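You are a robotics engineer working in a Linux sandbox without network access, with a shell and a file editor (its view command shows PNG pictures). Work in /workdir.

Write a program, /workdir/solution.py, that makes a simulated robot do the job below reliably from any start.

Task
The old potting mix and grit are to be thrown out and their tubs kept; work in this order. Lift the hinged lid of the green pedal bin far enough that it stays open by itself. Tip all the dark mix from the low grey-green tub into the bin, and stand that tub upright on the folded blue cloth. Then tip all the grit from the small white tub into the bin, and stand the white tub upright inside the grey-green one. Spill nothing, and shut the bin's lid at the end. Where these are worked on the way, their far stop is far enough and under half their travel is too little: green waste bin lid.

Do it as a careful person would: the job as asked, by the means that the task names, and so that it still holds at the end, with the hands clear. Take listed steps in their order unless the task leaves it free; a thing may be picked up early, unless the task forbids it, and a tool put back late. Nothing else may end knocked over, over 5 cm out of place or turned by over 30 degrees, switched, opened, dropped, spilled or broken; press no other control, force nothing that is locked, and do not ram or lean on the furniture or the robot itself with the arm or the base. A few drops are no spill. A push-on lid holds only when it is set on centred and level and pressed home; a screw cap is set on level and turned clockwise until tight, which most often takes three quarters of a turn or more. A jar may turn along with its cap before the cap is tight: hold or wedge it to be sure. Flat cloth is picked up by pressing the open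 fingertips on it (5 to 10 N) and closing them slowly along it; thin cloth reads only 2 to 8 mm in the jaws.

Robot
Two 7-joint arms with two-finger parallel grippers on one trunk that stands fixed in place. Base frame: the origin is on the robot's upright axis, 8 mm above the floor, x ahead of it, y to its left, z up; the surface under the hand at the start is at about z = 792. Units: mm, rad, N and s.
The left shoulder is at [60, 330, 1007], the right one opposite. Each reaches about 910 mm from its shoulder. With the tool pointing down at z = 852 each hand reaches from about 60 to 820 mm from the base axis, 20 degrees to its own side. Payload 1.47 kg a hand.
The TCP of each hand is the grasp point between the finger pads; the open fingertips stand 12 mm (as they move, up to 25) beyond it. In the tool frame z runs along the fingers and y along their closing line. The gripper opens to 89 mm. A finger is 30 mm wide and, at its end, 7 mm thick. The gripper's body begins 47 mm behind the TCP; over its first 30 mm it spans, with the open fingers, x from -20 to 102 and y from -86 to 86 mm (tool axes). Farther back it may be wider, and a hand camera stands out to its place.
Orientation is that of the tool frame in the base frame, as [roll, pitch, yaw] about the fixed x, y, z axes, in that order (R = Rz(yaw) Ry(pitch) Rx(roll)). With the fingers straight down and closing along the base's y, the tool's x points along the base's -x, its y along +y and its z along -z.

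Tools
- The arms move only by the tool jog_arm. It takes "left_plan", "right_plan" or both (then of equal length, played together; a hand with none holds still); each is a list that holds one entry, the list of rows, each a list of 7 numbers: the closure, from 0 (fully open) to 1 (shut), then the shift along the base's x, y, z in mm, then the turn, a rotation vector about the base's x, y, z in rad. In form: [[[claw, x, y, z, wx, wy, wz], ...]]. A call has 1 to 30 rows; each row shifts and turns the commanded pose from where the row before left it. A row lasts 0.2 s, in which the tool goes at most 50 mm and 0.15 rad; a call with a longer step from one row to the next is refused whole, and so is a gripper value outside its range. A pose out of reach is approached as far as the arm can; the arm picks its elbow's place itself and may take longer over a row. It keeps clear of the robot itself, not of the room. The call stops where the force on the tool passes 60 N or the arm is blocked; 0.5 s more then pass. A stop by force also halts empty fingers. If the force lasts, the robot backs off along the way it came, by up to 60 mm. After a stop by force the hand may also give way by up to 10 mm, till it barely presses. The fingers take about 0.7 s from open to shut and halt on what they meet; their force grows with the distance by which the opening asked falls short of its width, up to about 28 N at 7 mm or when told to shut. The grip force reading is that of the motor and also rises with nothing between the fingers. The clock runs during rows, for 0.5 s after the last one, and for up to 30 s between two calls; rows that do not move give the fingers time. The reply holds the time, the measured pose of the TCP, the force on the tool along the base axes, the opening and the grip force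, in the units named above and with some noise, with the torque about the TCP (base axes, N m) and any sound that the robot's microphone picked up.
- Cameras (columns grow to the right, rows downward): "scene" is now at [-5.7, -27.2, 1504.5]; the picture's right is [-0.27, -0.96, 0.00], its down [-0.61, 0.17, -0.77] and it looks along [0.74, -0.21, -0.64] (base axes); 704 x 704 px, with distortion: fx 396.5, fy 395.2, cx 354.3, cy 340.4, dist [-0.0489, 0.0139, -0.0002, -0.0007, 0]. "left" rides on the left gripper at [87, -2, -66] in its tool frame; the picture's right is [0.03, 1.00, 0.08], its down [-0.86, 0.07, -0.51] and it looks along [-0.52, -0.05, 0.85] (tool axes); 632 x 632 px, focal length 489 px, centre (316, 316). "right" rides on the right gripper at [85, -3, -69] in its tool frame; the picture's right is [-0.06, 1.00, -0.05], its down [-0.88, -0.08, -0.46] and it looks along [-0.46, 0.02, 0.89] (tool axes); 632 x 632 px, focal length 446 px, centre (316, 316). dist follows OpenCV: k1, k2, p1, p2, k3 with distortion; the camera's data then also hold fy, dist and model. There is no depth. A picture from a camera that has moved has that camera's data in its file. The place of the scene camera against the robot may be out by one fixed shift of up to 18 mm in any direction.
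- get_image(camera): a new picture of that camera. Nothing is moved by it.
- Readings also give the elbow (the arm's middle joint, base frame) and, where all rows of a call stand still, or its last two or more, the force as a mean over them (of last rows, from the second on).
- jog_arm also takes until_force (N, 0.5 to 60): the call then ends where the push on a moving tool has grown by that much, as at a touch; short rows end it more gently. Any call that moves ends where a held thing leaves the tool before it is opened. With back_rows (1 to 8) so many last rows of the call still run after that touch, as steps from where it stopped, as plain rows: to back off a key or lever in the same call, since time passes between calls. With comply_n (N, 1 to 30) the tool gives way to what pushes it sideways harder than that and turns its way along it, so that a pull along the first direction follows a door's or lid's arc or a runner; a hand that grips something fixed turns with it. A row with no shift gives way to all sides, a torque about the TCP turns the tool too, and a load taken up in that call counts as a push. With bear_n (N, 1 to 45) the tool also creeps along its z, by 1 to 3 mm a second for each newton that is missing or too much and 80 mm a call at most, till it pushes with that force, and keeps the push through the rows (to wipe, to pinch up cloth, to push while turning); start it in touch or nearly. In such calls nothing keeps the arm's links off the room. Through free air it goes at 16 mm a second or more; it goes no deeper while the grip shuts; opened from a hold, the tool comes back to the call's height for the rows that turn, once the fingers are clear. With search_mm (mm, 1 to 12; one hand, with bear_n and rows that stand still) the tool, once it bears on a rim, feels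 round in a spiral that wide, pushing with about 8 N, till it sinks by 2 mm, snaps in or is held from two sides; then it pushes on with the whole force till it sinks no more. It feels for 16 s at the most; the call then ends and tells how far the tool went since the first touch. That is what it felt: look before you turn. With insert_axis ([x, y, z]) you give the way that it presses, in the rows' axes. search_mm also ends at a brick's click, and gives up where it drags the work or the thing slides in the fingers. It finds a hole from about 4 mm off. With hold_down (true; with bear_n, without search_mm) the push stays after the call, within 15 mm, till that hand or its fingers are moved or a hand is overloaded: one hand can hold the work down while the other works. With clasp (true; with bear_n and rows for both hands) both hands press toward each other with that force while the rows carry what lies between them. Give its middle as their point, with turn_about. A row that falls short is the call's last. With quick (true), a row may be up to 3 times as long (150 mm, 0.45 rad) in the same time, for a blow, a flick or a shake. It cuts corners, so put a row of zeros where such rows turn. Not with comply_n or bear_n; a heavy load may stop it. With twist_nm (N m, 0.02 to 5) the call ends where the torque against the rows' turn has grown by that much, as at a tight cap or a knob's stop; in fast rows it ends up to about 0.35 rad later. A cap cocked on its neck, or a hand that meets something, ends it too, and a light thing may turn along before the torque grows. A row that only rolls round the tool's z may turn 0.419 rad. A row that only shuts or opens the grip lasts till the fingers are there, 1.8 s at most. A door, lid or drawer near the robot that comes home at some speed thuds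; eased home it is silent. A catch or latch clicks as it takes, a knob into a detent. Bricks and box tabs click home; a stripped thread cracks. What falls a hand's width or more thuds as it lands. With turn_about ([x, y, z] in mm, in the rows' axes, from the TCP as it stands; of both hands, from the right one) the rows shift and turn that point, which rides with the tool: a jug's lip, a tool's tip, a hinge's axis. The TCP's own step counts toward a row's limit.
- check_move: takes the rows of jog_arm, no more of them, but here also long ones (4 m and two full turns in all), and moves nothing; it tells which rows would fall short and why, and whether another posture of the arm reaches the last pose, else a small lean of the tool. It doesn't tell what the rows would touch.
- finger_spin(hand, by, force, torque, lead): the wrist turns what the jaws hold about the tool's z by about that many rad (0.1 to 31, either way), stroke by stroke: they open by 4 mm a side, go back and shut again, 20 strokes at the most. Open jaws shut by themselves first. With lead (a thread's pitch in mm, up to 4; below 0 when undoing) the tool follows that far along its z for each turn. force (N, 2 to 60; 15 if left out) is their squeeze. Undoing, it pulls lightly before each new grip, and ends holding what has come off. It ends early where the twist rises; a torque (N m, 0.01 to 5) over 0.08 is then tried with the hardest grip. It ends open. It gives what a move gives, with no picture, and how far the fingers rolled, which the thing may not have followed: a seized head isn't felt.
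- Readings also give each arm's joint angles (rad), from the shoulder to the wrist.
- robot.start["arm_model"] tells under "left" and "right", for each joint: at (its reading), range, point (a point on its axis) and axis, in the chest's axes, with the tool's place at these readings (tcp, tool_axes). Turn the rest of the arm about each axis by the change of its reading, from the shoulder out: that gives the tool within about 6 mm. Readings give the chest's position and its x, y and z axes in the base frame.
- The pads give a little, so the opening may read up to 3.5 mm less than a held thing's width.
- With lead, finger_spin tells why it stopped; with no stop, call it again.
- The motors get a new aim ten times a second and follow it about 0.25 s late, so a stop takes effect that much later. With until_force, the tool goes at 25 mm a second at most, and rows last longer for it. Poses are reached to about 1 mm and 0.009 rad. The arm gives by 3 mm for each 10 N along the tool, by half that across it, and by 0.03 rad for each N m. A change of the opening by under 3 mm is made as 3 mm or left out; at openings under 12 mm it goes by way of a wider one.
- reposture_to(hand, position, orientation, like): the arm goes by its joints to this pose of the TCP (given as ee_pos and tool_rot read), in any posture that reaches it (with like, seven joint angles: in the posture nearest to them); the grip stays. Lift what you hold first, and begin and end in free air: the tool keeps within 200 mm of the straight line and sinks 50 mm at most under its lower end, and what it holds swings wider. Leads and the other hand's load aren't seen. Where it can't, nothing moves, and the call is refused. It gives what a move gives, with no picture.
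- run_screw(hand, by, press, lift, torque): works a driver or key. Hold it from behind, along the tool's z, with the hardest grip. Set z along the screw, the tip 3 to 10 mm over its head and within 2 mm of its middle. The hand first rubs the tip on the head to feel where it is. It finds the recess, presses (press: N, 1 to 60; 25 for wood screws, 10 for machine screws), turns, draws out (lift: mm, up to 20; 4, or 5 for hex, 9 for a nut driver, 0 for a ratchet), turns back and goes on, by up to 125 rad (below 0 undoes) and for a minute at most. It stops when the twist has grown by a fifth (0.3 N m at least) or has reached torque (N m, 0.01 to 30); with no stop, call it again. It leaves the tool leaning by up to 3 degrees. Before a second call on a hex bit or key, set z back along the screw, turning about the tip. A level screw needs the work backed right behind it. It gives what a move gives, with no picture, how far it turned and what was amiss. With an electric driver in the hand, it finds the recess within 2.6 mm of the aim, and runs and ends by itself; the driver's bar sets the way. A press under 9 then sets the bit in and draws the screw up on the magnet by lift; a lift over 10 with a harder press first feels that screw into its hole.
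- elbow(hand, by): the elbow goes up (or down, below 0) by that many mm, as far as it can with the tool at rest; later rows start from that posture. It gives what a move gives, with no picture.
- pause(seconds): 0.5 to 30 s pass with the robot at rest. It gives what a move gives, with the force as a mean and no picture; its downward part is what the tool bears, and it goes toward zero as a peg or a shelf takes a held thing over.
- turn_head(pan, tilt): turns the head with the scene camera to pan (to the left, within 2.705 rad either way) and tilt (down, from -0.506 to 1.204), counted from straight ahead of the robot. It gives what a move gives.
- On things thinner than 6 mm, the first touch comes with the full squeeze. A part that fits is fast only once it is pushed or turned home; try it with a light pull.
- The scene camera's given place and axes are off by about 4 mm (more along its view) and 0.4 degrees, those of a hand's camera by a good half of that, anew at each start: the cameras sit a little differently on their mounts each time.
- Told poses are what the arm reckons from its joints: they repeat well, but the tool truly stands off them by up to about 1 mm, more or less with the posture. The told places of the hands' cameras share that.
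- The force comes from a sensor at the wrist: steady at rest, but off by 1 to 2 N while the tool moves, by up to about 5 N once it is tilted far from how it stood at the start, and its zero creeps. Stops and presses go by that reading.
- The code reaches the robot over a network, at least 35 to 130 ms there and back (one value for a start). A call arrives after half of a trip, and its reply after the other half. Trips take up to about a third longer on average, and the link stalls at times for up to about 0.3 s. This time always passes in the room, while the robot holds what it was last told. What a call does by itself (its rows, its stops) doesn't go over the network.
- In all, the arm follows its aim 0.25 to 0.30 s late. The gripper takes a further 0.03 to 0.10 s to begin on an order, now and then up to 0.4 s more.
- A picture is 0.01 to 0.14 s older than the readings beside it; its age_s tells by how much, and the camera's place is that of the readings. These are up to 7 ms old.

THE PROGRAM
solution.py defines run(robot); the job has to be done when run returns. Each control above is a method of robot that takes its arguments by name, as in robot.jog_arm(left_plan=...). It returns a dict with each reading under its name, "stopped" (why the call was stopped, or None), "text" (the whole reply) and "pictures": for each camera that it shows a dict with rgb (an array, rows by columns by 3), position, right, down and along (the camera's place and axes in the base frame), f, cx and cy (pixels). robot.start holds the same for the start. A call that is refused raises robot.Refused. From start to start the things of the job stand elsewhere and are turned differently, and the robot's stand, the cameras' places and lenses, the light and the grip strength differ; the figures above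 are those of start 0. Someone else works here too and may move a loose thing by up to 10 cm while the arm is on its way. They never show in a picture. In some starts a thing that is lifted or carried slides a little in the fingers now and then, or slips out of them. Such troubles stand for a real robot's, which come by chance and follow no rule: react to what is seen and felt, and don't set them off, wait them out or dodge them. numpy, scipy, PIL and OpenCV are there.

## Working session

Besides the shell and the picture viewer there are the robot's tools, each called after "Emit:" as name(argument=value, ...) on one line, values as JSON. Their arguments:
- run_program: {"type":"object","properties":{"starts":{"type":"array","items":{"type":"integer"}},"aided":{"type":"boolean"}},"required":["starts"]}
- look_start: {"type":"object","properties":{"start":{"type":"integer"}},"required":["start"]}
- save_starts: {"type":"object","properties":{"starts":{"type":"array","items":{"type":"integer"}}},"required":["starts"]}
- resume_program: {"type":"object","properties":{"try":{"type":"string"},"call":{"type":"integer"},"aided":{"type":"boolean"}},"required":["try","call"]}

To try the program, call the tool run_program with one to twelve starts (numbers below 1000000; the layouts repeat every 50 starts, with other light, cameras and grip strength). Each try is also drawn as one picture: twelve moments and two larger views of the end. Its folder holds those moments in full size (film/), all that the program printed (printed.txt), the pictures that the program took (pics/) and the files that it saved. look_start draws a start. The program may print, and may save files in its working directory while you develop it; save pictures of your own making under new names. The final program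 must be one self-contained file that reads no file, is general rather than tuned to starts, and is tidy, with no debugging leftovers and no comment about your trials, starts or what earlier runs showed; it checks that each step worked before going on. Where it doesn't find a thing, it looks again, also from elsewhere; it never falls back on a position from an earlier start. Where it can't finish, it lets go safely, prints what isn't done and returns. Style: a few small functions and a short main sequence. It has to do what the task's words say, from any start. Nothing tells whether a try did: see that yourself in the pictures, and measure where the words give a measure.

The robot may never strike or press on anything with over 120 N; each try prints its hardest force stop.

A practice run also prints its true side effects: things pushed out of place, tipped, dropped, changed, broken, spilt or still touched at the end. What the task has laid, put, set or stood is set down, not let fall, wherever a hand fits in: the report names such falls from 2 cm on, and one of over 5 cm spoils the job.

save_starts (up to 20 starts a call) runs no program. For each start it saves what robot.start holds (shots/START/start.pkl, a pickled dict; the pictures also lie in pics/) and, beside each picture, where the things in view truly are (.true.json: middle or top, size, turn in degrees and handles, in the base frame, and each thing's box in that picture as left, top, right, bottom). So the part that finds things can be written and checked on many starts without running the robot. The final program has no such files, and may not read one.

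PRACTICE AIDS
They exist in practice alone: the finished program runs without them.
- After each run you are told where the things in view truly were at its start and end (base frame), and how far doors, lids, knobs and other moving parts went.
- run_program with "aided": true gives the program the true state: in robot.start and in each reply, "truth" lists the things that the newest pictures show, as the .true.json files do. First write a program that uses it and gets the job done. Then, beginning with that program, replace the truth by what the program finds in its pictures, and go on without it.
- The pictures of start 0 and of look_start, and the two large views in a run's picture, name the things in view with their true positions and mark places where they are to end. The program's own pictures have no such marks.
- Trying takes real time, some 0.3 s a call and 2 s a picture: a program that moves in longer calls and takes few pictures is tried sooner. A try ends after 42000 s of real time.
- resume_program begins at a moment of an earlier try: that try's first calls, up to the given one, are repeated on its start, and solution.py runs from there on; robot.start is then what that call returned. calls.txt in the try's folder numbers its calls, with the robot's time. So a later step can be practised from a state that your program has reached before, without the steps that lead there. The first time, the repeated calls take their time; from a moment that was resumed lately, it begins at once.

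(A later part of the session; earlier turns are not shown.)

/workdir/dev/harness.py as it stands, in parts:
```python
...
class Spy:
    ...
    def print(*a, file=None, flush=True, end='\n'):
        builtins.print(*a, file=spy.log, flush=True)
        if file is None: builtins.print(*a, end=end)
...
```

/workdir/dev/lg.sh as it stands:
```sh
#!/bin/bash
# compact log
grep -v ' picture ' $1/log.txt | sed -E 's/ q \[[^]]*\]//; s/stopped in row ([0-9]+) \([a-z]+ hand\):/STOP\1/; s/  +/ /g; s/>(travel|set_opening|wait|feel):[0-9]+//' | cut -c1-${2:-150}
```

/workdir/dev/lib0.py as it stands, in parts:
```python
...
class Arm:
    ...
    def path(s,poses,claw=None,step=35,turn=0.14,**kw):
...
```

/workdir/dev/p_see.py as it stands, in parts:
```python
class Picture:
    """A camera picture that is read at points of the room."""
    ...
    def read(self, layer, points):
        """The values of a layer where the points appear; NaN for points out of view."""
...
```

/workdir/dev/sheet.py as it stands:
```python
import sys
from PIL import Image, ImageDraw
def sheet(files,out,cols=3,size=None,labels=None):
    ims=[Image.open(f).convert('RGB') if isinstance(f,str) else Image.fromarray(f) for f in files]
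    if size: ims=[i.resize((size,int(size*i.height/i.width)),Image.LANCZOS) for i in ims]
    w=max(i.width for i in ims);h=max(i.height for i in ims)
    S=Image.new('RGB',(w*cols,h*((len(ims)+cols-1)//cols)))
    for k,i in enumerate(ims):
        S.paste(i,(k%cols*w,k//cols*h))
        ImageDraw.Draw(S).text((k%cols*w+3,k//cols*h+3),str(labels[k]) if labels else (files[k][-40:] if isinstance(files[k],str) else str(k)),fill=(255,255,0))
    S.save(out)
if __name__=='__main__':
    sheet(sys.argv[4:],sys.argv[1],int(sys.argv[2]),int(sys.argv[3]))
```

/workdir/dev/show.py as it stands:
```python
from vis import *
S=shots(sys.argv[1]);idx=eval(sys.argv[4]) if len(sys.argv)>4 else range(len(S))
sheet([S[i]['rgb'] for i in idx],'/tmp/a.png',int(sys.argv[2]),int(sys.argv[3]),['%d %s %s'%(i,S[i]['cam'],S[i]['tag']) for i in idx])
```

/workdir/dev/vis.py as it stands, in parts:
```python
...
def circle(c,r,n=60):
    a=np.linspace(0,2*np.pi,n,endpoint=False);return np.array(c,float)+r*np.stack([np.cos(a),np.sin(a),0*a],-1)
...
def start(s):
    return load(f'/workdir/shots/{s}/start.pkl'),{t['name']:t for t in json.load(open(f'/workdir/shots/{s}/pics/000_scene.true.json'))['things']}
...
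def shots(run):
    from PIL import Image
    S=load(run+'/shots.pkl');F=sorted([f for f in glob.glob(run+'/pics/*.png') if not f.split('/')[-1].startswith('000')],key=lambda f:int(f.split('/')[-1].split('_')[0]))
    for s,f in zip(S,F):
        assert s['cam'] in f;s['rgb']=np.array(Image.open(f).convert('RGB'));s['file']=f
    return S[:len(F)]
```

View /workdir/start0/pics/000_scene.png

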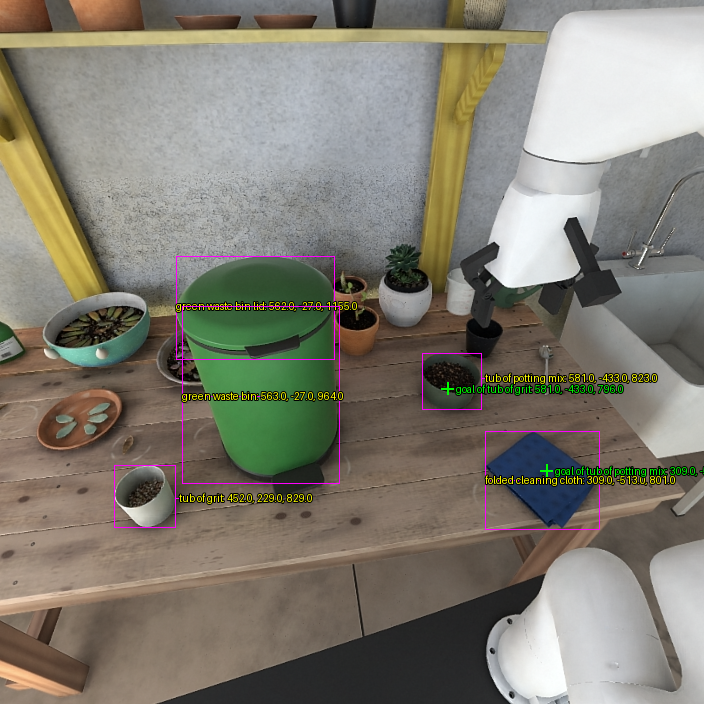

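```bash
cd /workdir/dev && python3 show.py ../runs/010_start13 9 220 && cat ttub2.py tbin.py | head -90
```

```text
from tbin import *
R=load('/tmp/tub.pkl')
for n in ('tub of potting mix','tub of grit'):
    T=[r for r in R if r[0]==n and span(r[5])<8 and r[7][0]>.7];F=[r for r in R if r[0]==n and span(r[5])>=8 and r[7][0]>.7]
    print(n,len(T),len(F))
    for lo,hi in ((170,240),(240,330),(330,560),(560,1000)):
        t=[r for r in T if lo<r[8]<hi];print(lo,len(t),'score',np.percentile([r[6] for r in t],[0,5,50]),'err',np.percentile([span(r[5]) for r in t],[50,95,100]),'rank',np.bincount([r[10] for r in t]))
    print('false',np.percentile([r[6] for r in F],[50,90,99,100]))
    print('vis, wall-dark, wall-out, g-r, g-b, rel g-r, wall');print(np.nanpercentile([r[7] for r in T],[0,2,50,98,100],axis=0))
    for r in sorted(F,key=lambda r:-r[6])[:14]: print(r[1][-8:],r[2],r[3],r[5].round(),round(r[6],2),r[7])
from vis import *
exec(open('/workdir/dev/p_head.py').read()+open('/workdir/dev/p_see.py').read())
def tstate(s):
    b=s['truth']['green waste bin'];return np.array([*b['centre'][:2],b['foot_top_z'][1],D(b['yaw']+90),D(s['truth']['green waste bin lid']['now'])])
RUNS=sorted(glob.glob('/workdir/runs/009*')+glob.glob('/workdir/runs/010*'))
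if __name__=='__main__':
    data=[]
    for run in RUNS:
        S=shots(run);P=[Picture(S[i]) for i in (0,1,3,4,6)]
        for p in P: del p.tone,p.blue
        data.append((P,tstate(S[0])))
    for it in range(2):
        st=[[fit_state([p],t,[([2,2,2,.01,0],2)]) for p in P] for P,t in data]
        E=np.array([[x-t for x in s] for s,(P,t) in zip(st,data)])*[1,1,1,57,57];print(E.mean(0),E.std(0))
        for k in SH:
            v=SH[k];sc=[]
            for d in np.arange(-4,4.1,.5):
                SH[k]=v+d;sc.append(sum(sum(bin_edges(p,(x-E.mean(0)[i]*[1,1,1,0,0])[None],1.5))[0] for s,(P,t) in zip(st,data) for i,(p,x) in enumerate(zip(P,s))))
            SH[k]=float(v+np.arange(-4,4.1,.5)[np.argmax(sc)])
        print(SH)
```

View /tmp/a.png

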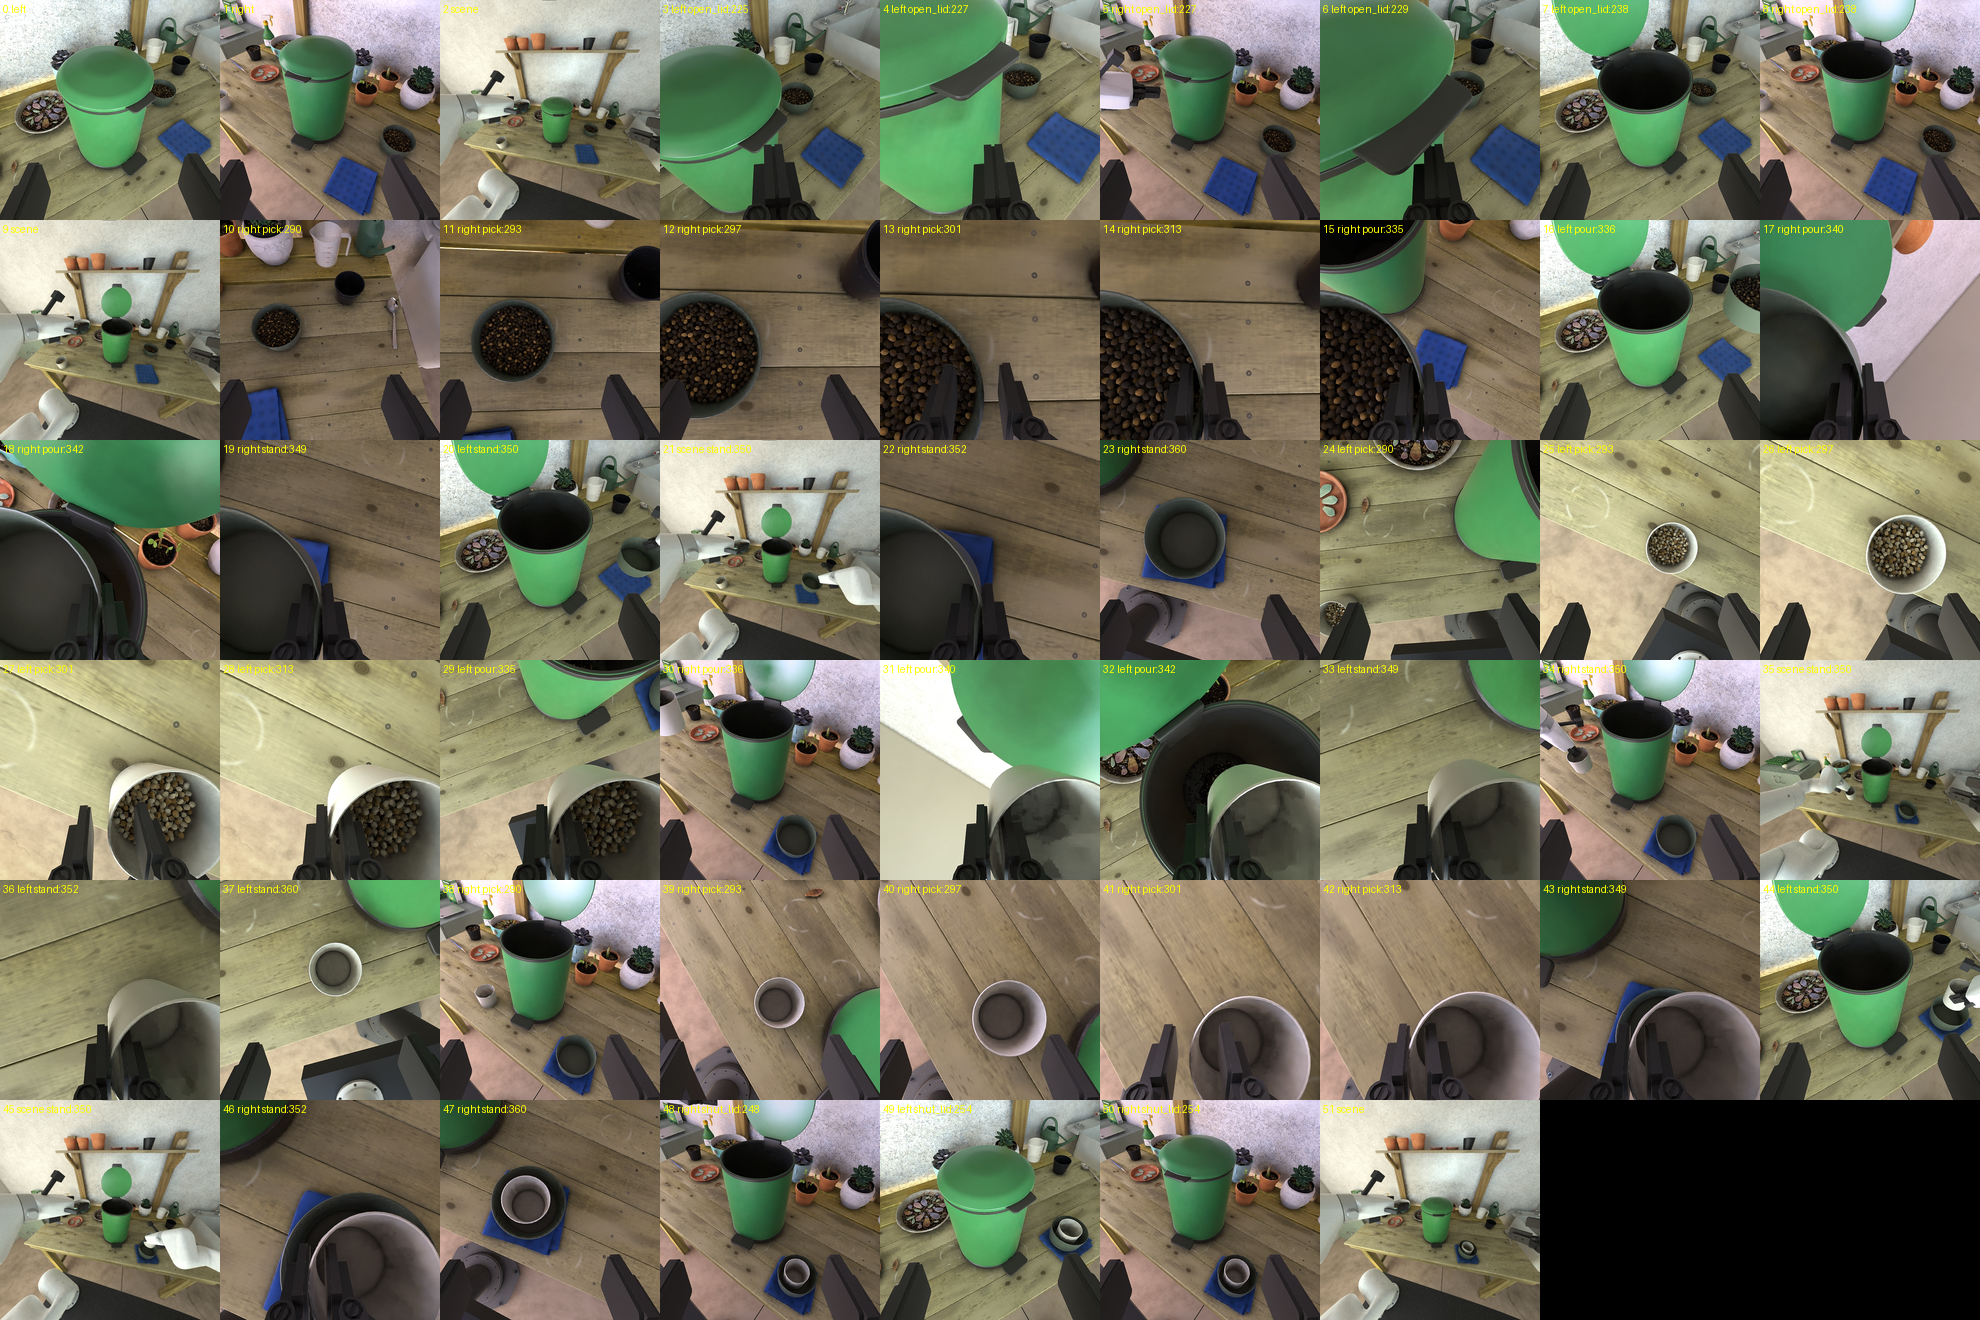

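```bash
cd /workdir/dev && cat > /tmp/f1.py <<'E'
import sys;sys.path.insert(0,'/workdir/dev')
from vis import *
d,T=start(0)
for k in ('green waste bin','green waste bin lid','tub of potting mix','tub of grit','folded cleaning cloth'): print(T[k])
print(list(T))
for k in ('green waste bin','tub of potting mix','tub of grit','folded cleaning cloth'):
    A=np.array([start(s)[1][k]['size'] for s in range(38) if k in start(s)[1]]);print(k,A.min(0),A.max(0))
print({start(s)[1]['green waste bin lid']['now'] for s in range(38)})
# top-down views about the bin
exec(open('/workdir/dev/p_head.py').read()+open('/workdir/dev/p_see.py').read())
ims=[]
for s in range(38):
    d,T=start(s);b=T['green waste bin'];P=Picture(d['pictures']['scene'])
    X,Y=np.meshgrid(np.arange(200,-400,-3.),np.arange(600,-600,-3.),indexing='ij')
    G=np.stack([X+b['centre'][0],Y+b['centre'][1],0*X+b['foot_top_z'][0]],-1)
    im=np.nan_to_num(P.read(d['pictures']['scene']['rgb'].astype(np.float32),G)).astype(np.uint8).copy()
    cv2.circle(im,((600-180)//3,(200+160)//3),14,(255,0,0),1);ims.append(im)
sheet(ims,'/tmp/a.png',5,None,list(range(38)))
ims=[];lab=[]
for r in sorted(glob.glob('/workdir/runs/009*')+glob.glob('/workdir/runs/010*')):
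    S=shots(r);tags=sorted({s['tag'] for s in S if s['tag'].startswith('stand')},key=lambda t:int(t.split(':')[1]))
    for s in [s for s in S if s['tag']==tags[-1]][:2]: ims.append(((s['rgb'][150:450,166:466]/255.)**.6*255).astype(np.uint8));lab.append(r[-9:])
sheet(ims,'/tmp/b.png',12,150,lab)
E
python3 /tmp/f1.py
```

```text
{'name': 'green waste bin', 'centre': [563.0, -27.0, 964.0], 'size': [250.0, 250.0, 345.0], 'yaw': -85.0, 'tilt': 0, 'foot_top_z': [792.0, 1137.0], 'box': [182, 306, 339, 483]}
{'name': 'green waste bin lid', 'centre': [562.0, -27.0, 1155.0], 'handles': [[426.0, -40.0, 1143.0]], 'moves': 'turns', 'axis': [-0.09, 1.0, 0.0], 'pivot': [687.0, -16.0, 1141.0], 'now': -0.0, 'shut_open': [0.0, 94.0], 'box': [176, 256, 334, 359]}
{'name': 'tub of potting mix', 'centre': [581.0, -433.0, 823.0], 'size': [136.0, 133.0, 62.0], 'yaw': 144.0, 'tilt': 0, 'foot_top_z': [792.0, 854.0], 'box': [422, 353, 481, 409]}
{'name': 'tub of grit', 'centre': [452.0, 229.0, 829.0], 'size': [84.0, 82.0, 75.0], 'yaw': -49.0, 'tilt': 0, 'foot_top_z': [792.0, 867.0], 'box': [114, 465, 175, 527]}
{'name': 'folded cleaning cloth', 'centre': [309.0, -513.0, 801.0], 'corners': [[413.0, -554.0, 805.0], [362.0, -415.0, 805.0], [205.0, -472.0, 804.0], [256.0, -611.0, 805.0]], 'top_z': 811.0, 'box': [485, 431, 599, 529]}
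['green waste bin lid', 'tub of potting mix', 'green waste bin', 'folded cleaning cloth', 'tub of grit', 'soil tub']
green waste bin [250. 250. 345.] [250. 250. 345.]
tub of potting mix [136. 133.  62.] [136. 133.  62.]
tub of grit [84. 82. 75.] [84. 82. 75.]Traceback (most recent call last):
  File "/tmp/f1.py", line 7, in <module>
    A=np.array([start(s)[1][k]['size'] for s in range(38) if k in start(s)[1]]);print(k,A.min(0),A.max(0))
                ~~~~~~~~~~~~~~^^^^^^^^
KeyError: 'size'
```

View /tmp/a.png

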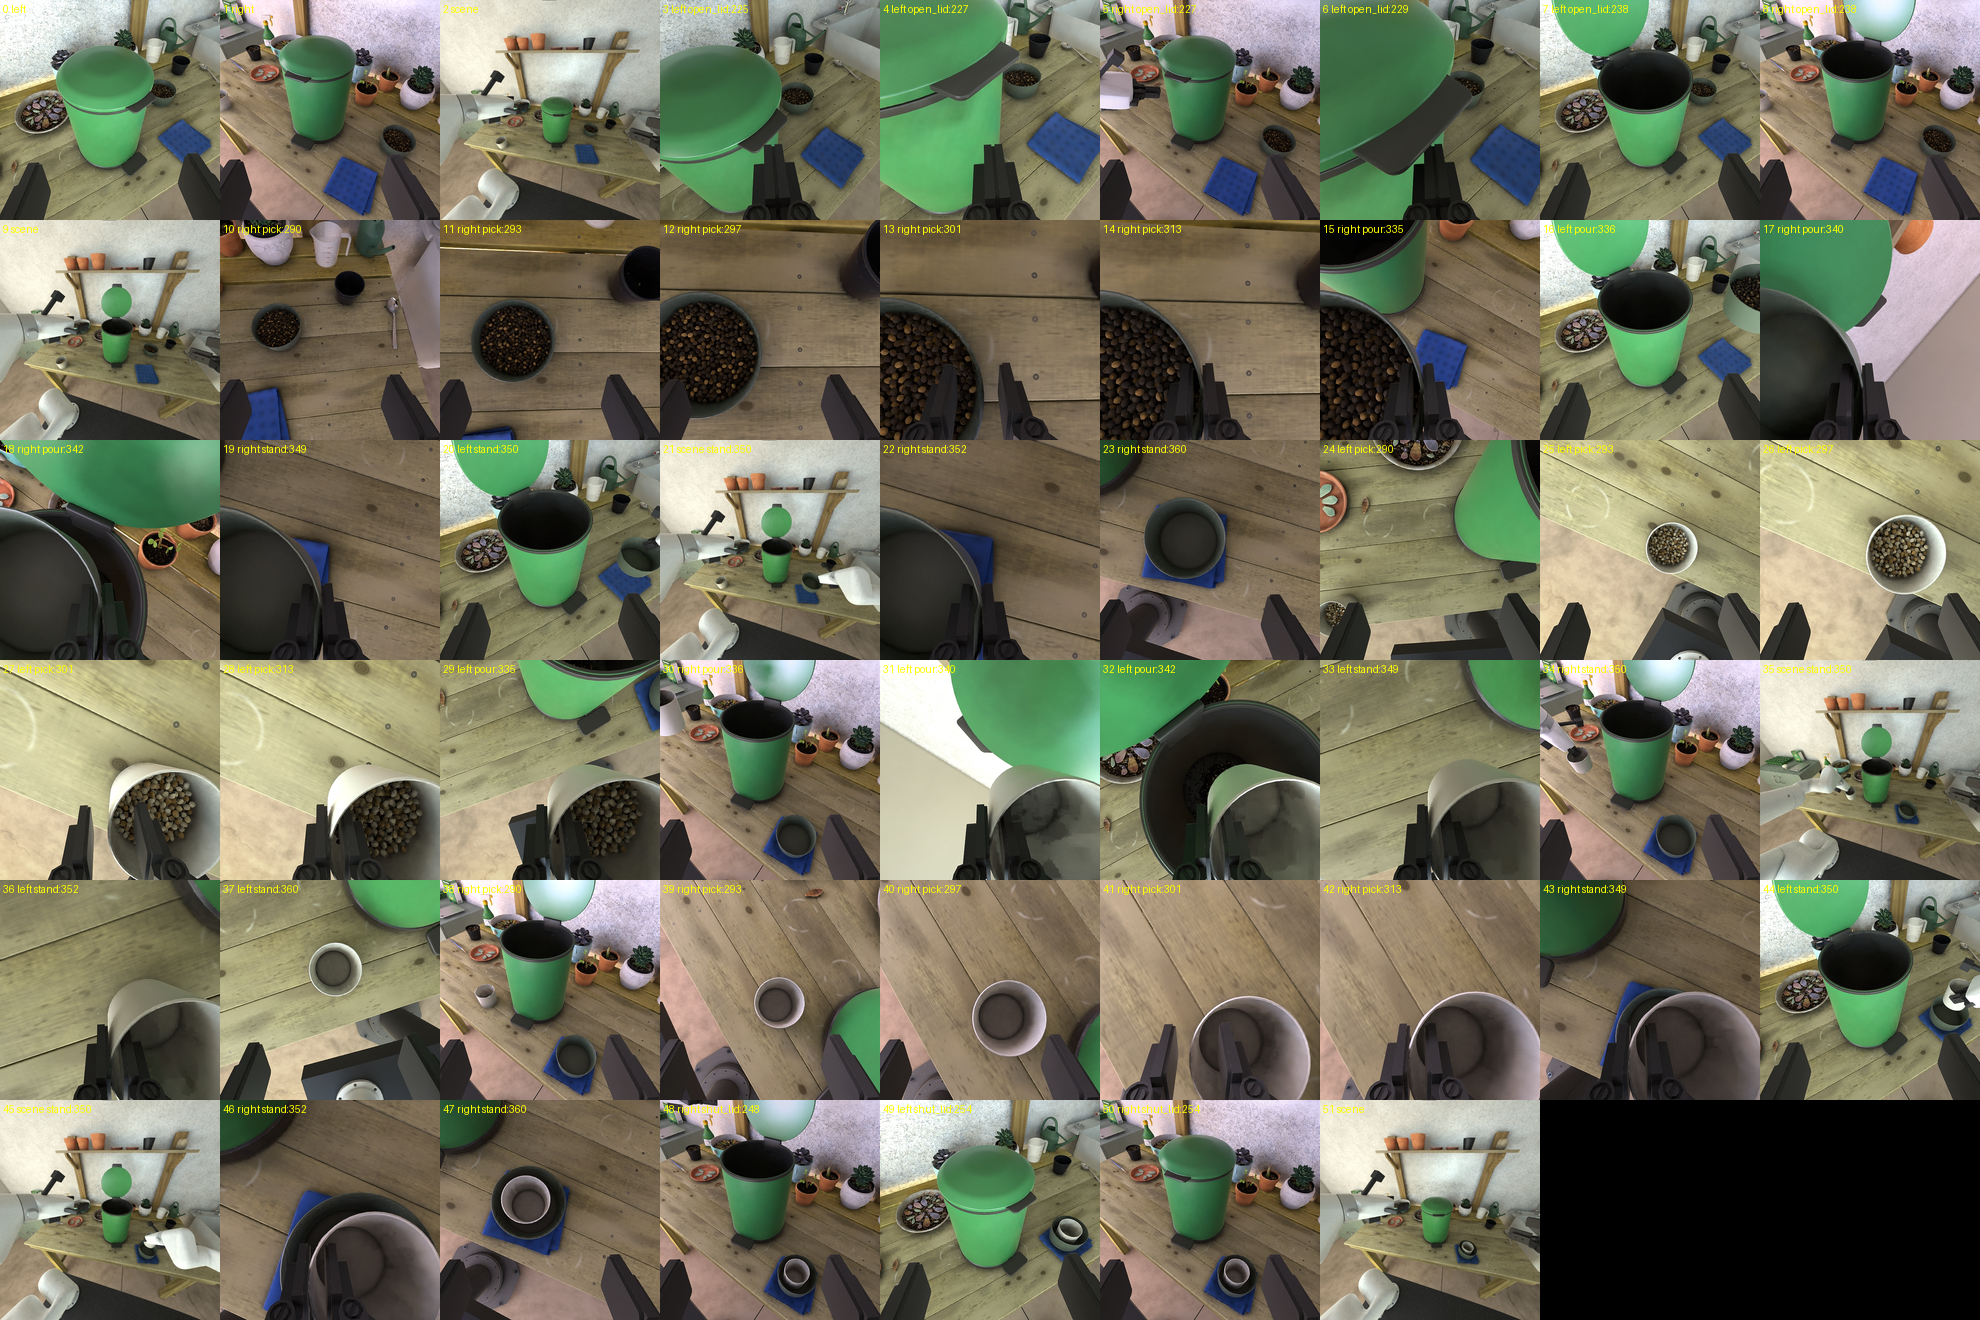

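View /tmp/b.png

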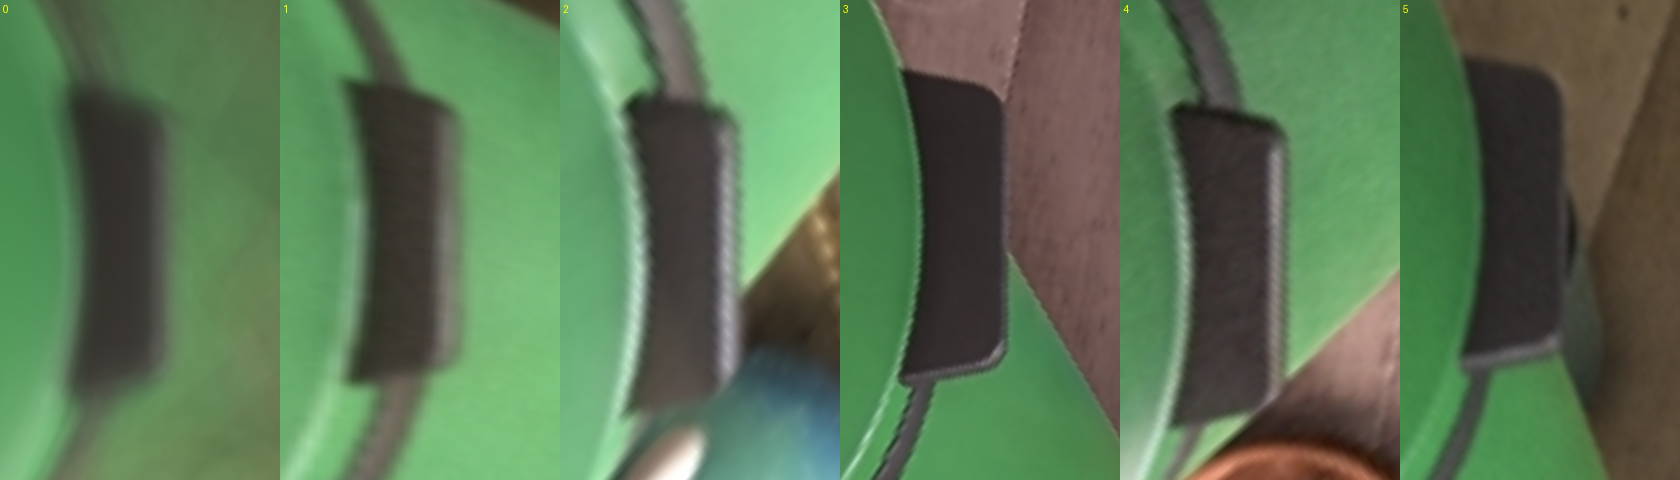

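```bash
cd /workdir/dev && sed -i "s/^for k in ('green waste bin','tub of potting mix','tub of grit','folded cleaning cloth'):/for k in ():/; /^for k in ('green waste bin','green waste bin lid'/d" /tmp/f1.py && python3 /tmp/f1.py; python3 -c "
from vis import *
print(start(0)[1]['soil tub'])"
```

```text
['green waste bin lid', 'tub of potting mix', 'green waste bin', 'folded cleaning cloth', 'tub of grit', 'soil tub']
{-0.0}
{'name': 'soil tub', 'top': [581.0, -433.0, 796.0], 'size': [88.0, 88.0], 'yaw': 144.0}Traceback (most recent call last):
  File "/tmp/f1.py", line 21, in <module>
    for s in [s for s in S if s['tag']==tags[-1]][:2]: ims.append(((s['rgb'][150:450,166:466]/255.)**.6*255).astype(np.uint8));lab.append(r[-9:])
                                        ~~~~^^^^
IndexError: list index out of range
```

```bash
cd /workdir/dev && sed -i "s/    for s in \[s for s in S if s\['tag'\]==tags\[-1\]\]/    for s in [s for s in S if tags and s['tag']==tags[-1]]/" /tmp/f1.py && python3 /tmp/f1.py && echo ok
```

```text
['green waste bin lid', 'tub of potting mix', 'green waste bin', 'folded cleaning cloth', 'tub of grit', 'soil tub']
{-0.0}
ok
```

View /tmp/a.png

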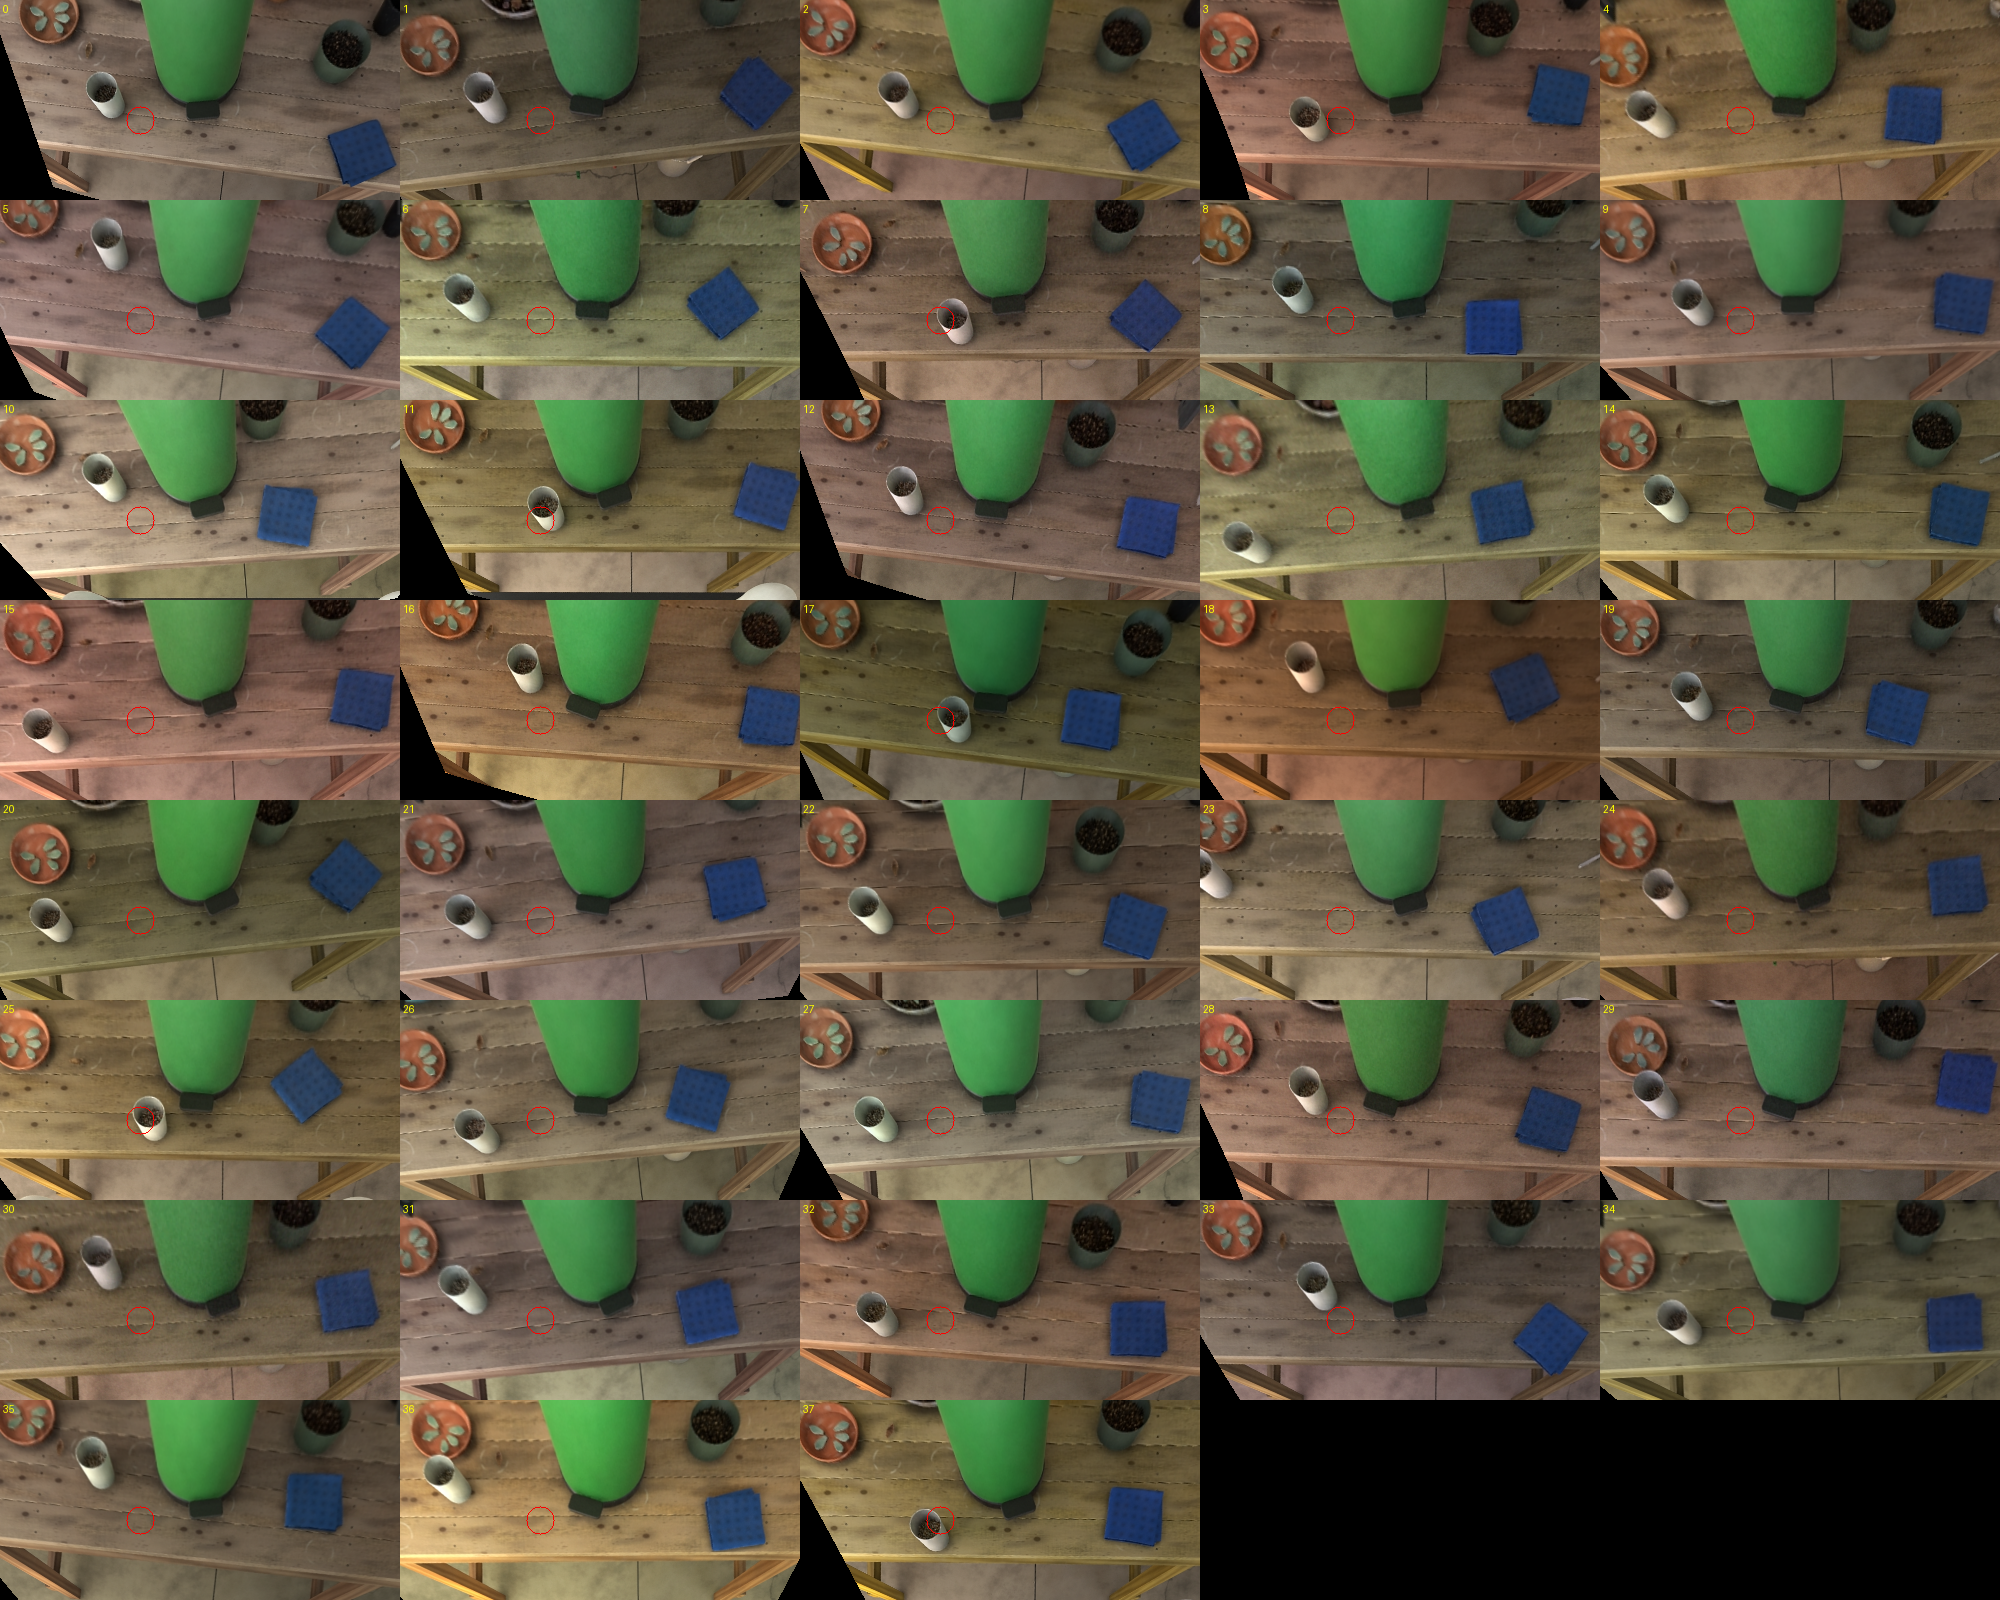

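View /tmp/b.png

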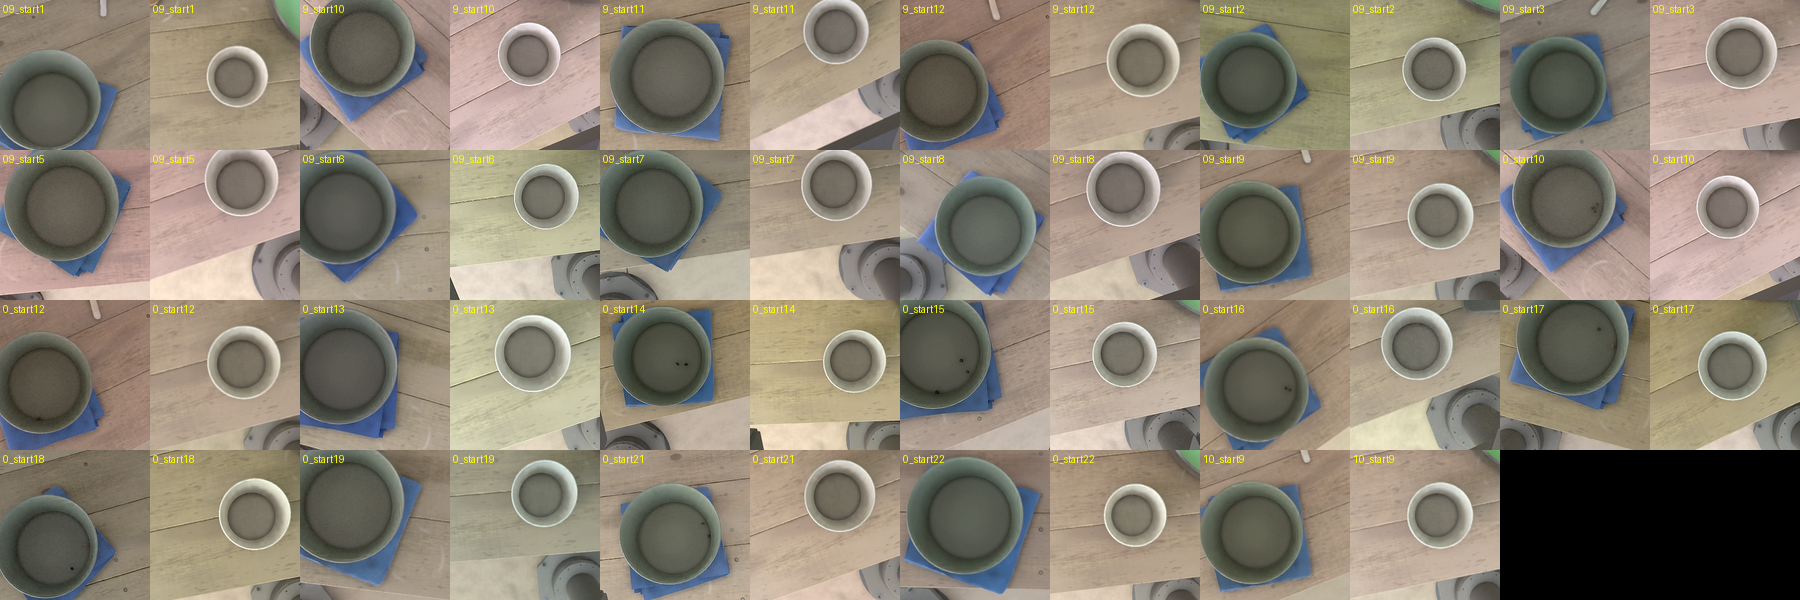

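```bash
cd /workdir && ls runs/009_start10 && for r in runs/009_start{9,10,12} runs/010_start{9,10,12}; do echo == $r; cat $r/printed.txt | cut -c1-250; grep INHAND $r/log.txt | grep mix | sed -E 's/ +/ /g; s/\* INHAND right tub of potting mix//' | cut -c1-60 | tr '\n' ';'; echo; done; dev/lg.sh runs/009_start10 | grep -n 'pick' | head -12;  dev/lg.sh runs/010_start10 | grep -n 'pick' | head -12; grep -m2 'tub of potting' runs/009_start10/log.txt
```

```text
calls.txt
film
film.png
log.txt
pics
printed.txt
shots.pkl
solution.py
== runs/009_start9
down True 7.111697455717035
down True 0.0215888908985562
down True -12.293986274357849
pressed True -11.099999999999909

== runs/009_start10
down True 7.804684237973106
down True 5.87737859879951
down True -7.150620568226373
pressed True -11.799999999999955

== runs/009_start12
down True 10.299628343663358
down True 5.678153516414682
down True -6.290424479307262
pressed True -11.099999999999909

== runs/010_start9
dig False 0; w 6.8; down True 4; dig False 0; w 9.2; down True 4; moved
dig False 1; w 10.4; down True -8; pressed True -11.299999999999955
  [-12. -63. 24.] w 8.0 pick:310>set_opening:137;  [-14. -60. 29.] w 6.8 pick:312;  [-12. -61. 33.] w 5.6 stand:348>travel:154;  [-36. 36. 60.] w 10.0 stand:351;  [-21. 38. 39.] w 10.4 stand:353>feel:130;
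== runs/010_start10
dig False 1; w 7.5; down True 1; dig False 1; w 8.3; down True 4; dig False 0; w 11.2; down True -6; pressed True -11.700000000000045
  [ -9. -63. 26.] w 8.8 pick:310>set_opening:137;  [-13. -60. 30.] w 7.5 pick:312;  [-40. 37. 58.] w 10.9 stand:351;  [-25. 39. 37.] w 10.9 stand:353>feel:130;
== runs/010_start12
dig False 0; w 7.6; down True 16; dig False 0; w 9.2; down True 3; dig False 0; w 9.5; down True -2; pressed True -11.099999999999909
  [ -8. -63. 25.] w 8.7 pick:310>set_opening:137;  [-11. -61. 30.] w 7.6 pick:312;  [-10. -61. 33.] w 6.7 pour:337;  [ -8. -61. 34.] w 6.4 pour:341;  [ -3. -61. 39.] w 4.8 stand:348>travel:154;  [-30. 38. 58.] w 8.7 stand:351;  [-23. 39. 40.] w 8.7 stand:353>feel:130;
24:36 t42 pick:285 R [ 468. -329. 1196.] F [-0.1 0.1 -0.4] w 88.9 
25:39 t45 pick:288 R [ 648. -106. 1038.] F [-0.4 0.3 -0.7] w 88.9 
26:42 t47 pick:292 R [ 671. -128. 952.] F [-0.2 0.5 -0.3] w 88.9 
27:44 t48 pick:294 R [ 671. -127. 952.] F [-0.1 0.5 -0.2] w 29.6 
28:46 t50 pick:296 R [ 695. -119. 878.] F [-0.1 0. -0.4] w 29.6 
29:48 t53 pick:298 R [ 695. -120. 878.] F [-0.1 0.9 1.1] w 7.3 
31:50 t55 pick:300 R [ 694. -120. 917.] F [-0.3 0. -2.4] w 6.8 
60:89 t104 pick:285 L [ 399. 330. 1196.] F [-1.4 -0.6 -0.2] w 88.9 
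61:92 t106 pick:288 L [ 437. 414. 1058.] F [-1.4 -0.9 -0.3] w 88.9 
62:95 t108 pick:292 L [435. 414. 965.] F [-1.2 -0.3 -0.4] w 88.9 
63:97 t109 pick:294 L [435. 413. 965.] F [-1.1 -0.2 -0.3] w 29.9 
64:99 t111 pick:296 L [459. 419. 890.] F [-1.1 0. -0.3] w 29.9 
23:36 t42 pick:289 R [ 470. -331. 1194.] F [ 0. -0.1 -0.1] w 88.9 
24:39 t46 pick:292 R [ 648. -107. 1039.] F [ 0. 0.4 -0.4] w 88.9 
25:42 t48 pick:296 R [ 673. -124. 951.] F [-0.2 0.3 -0.2] w 88.9 
26:44 t50 pick:298 R [ 673. -124. 951.] F [-0.3 0.4 -0.2] w 29.6 
27:46 t52 pick:300 R [ 698. -118. 883.] F [-0.1 0. -0.5] w 29.6 
28:48 t53 pick:308 R [ 698. -118. 883.] F [-0.1 0.1 -0.5] w 11.7 
29:49 t55 pick:309 R [ 698. -117. 867.] F [-0.6 0.3 0.1] w 11.7 
31:50 t57 pick:310 R [ 698. -118. 867.] F [0. 0.1 1.5] w 8.8 
33: * INHAND right tub of potting mix [ -9. -63. 26.] w 8.8 pick:310
34:52 t59 pick:312 R [ 698. -118. 906.] F [-0.1 0.3 -2.5] w 7.5 
36: * INHAND right tub of potting mix [-13. -60. 30.] w 7.5 pick:312
64:91 t110 pick:289 L [ 400. 330. 1196.] F [-1.7 -0.8 -0.5] w 88.9 
       * tub of potting mix [679. -56. 841.   0.]
       * tub of potting mix [683. -57. 841.   0.]
```

```bash
cd /workdir/dev && cat > /tmp/f2.py <<'E'
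import sys,re;sys.path.insert(0,'/workdir/dev')
from vis import *
for r in sorted(glob.glob('/workdir/runs/007*')+glob.glob('/workdir/runs/009*')+glob.glob('/workdir/runs/010*')):
    L=open(r+'/log.txt').read().split('\n')
    out=[];w=[];tilt={};
    for l in L:
        m=re.search(r'\* (tub of \w+).*\[(.*)\]',l)
        if m and 'INHAND' not in l: tilt[m[1]]=float(m[2].split()[-1])
        m=re.search(r' t\d+ (\w+):.* w ([\d.]+)',l)
        if m:
            x=float(m[2])
            if 1<x<11.5 and m[1] in('pick','pour','stand'):
                w.append(x)
                if m[1]=='stand' and 'feel' in l: out.append('w %.1f>%.1f tilt %2.0f'%(max(w),w[-1],max(tilt.values())));w=[]
    print(r[-11:],' | '.join(out))
E
python3 /tmp/f2.py
```

```text
/007_start0 w 7.2>6.8 tilt  4 | w 7.9>7.6 tilt  2 | w 8.8>8.8 tilt  2
/007_start1 w 7.7>7.7 tilt  4 | w 8.0>8.0 tilt  3 | w 8.3>8.3 tilt  3
007_start20 w 6.5>6.5 tilt  5 | w 7.5>7.5 tilt  2 | w 8.0>8.0 tilt  1
/007_start4 w 6.4>6.0 tilt  6 | w 8.0>7.6 tilt  3 | w 9.2>9.2 tilt  3
/009_start1 w 7.7>7.7 tilt  4 | w 8.0>8.0 tilt  2 | w 8.3>8.3 tilt  2
009_start10 w 7.3>4.4 tilt 14 | w 7.5>6.8 tilt  6 | w 8.3>8.1 tilt  4
009_start11 w 7.0>6.6 tilt  5 | w 8.2>6.6 tilt  7
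009_start12 w 6.7>3.9 tilt 17 | w 8.1>7.3 tilt  6 | w 8.4>7.6 tilt  4
/009_start2 w 7.1>6.0 tilt  5 | w 8.0>7.6 tilt  3 | w 8.4>8.4 tilt  3
/009_start3 w 7.2>7.2 tilt  5 | w 8.0>8.0 tilt  2 | w 8.0>8.0 tilt  2
009_start36 
/009_start5 w 7.3>7.3 tilt  4 | w 8.0>7.7 tilt  1 | w 8.0>8.0 tilt  1
/009_start6 w 6.8>6.8 tilt  5 | w 8.1>8.1 tilt  2 | w 8.7>8.7 tilt  2
/009_start7 w 6.8>6.8 tilt  5 | w 8.0>8.0 tilt  2 | w 8.4>8.4 tilt  1
/009_start8 w 7.3>7.3 tilt  4 | w 7.7>7.7 tilt  1 | w 7.9>7.9 tilt  1
/009_start9 w 5.6>4.4 tilt 14 | w 7.6>7.6 tilt  4 | w 8.4>8.4 tilt  4
010_start10 w 8.8>7.5 tilt  5 | w 8.8>8.1 tilt  4 | w 11.2>10.9 tilt  5
010_start12 w 8.7>4.8 tilt 24 | w 9.2>9.2 tilt  2 | w 10.1>8.7 tilt  7
010_start13 w 8.5>6.8 tilt  8 | w 8.8>8.0 tilt  6 | w 11.2>11.2 tilt  4
010_start14 w 7.9>7.6 tilt  5 | w 10.1>9.2 tilt  3 | w 10.4>10.1 tilt  3
010_start15 w 8.3>7.2 tilt 10 | w 8.8>7.2 tilt 12 | w 11.2>8.8 tilt  9
010_start16 w 8.3>7.2 tilt  8 | w 9.7>9.4 tilt  4 | w 9.4>9.4 tilt  4
010_start17 w 9.0>7.7 tilt  5 | w 9.6>9.0 tilt  4 | w 9.9>9.3 tilt  5
010_start18 w 8.2>7.6 tilt  5 | w 9.2>9.2 tilt  4 | w 10.9>10.6 tilt  4
010_start19 w 8.3>7.6 tilt  7 | w 8.3>7.2 tilt 11 | w 11.2>10.4 tilt  4
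010_start21 w 8.8>8.3 tilt  5 | w 8.8>7.1 tilt 10 | w 10.0>9.5 tilt  3
010_start22 w 8.3>6.8 tilt  7 | w 9.5>9.2 tilt  4 | w 11.2>10.0 tilt  5
/010_start9 w 8.0>6.4 tilt  9 | w 9.6>8.0 tilt  4 | w 10.4>10.4 tilt  4
```

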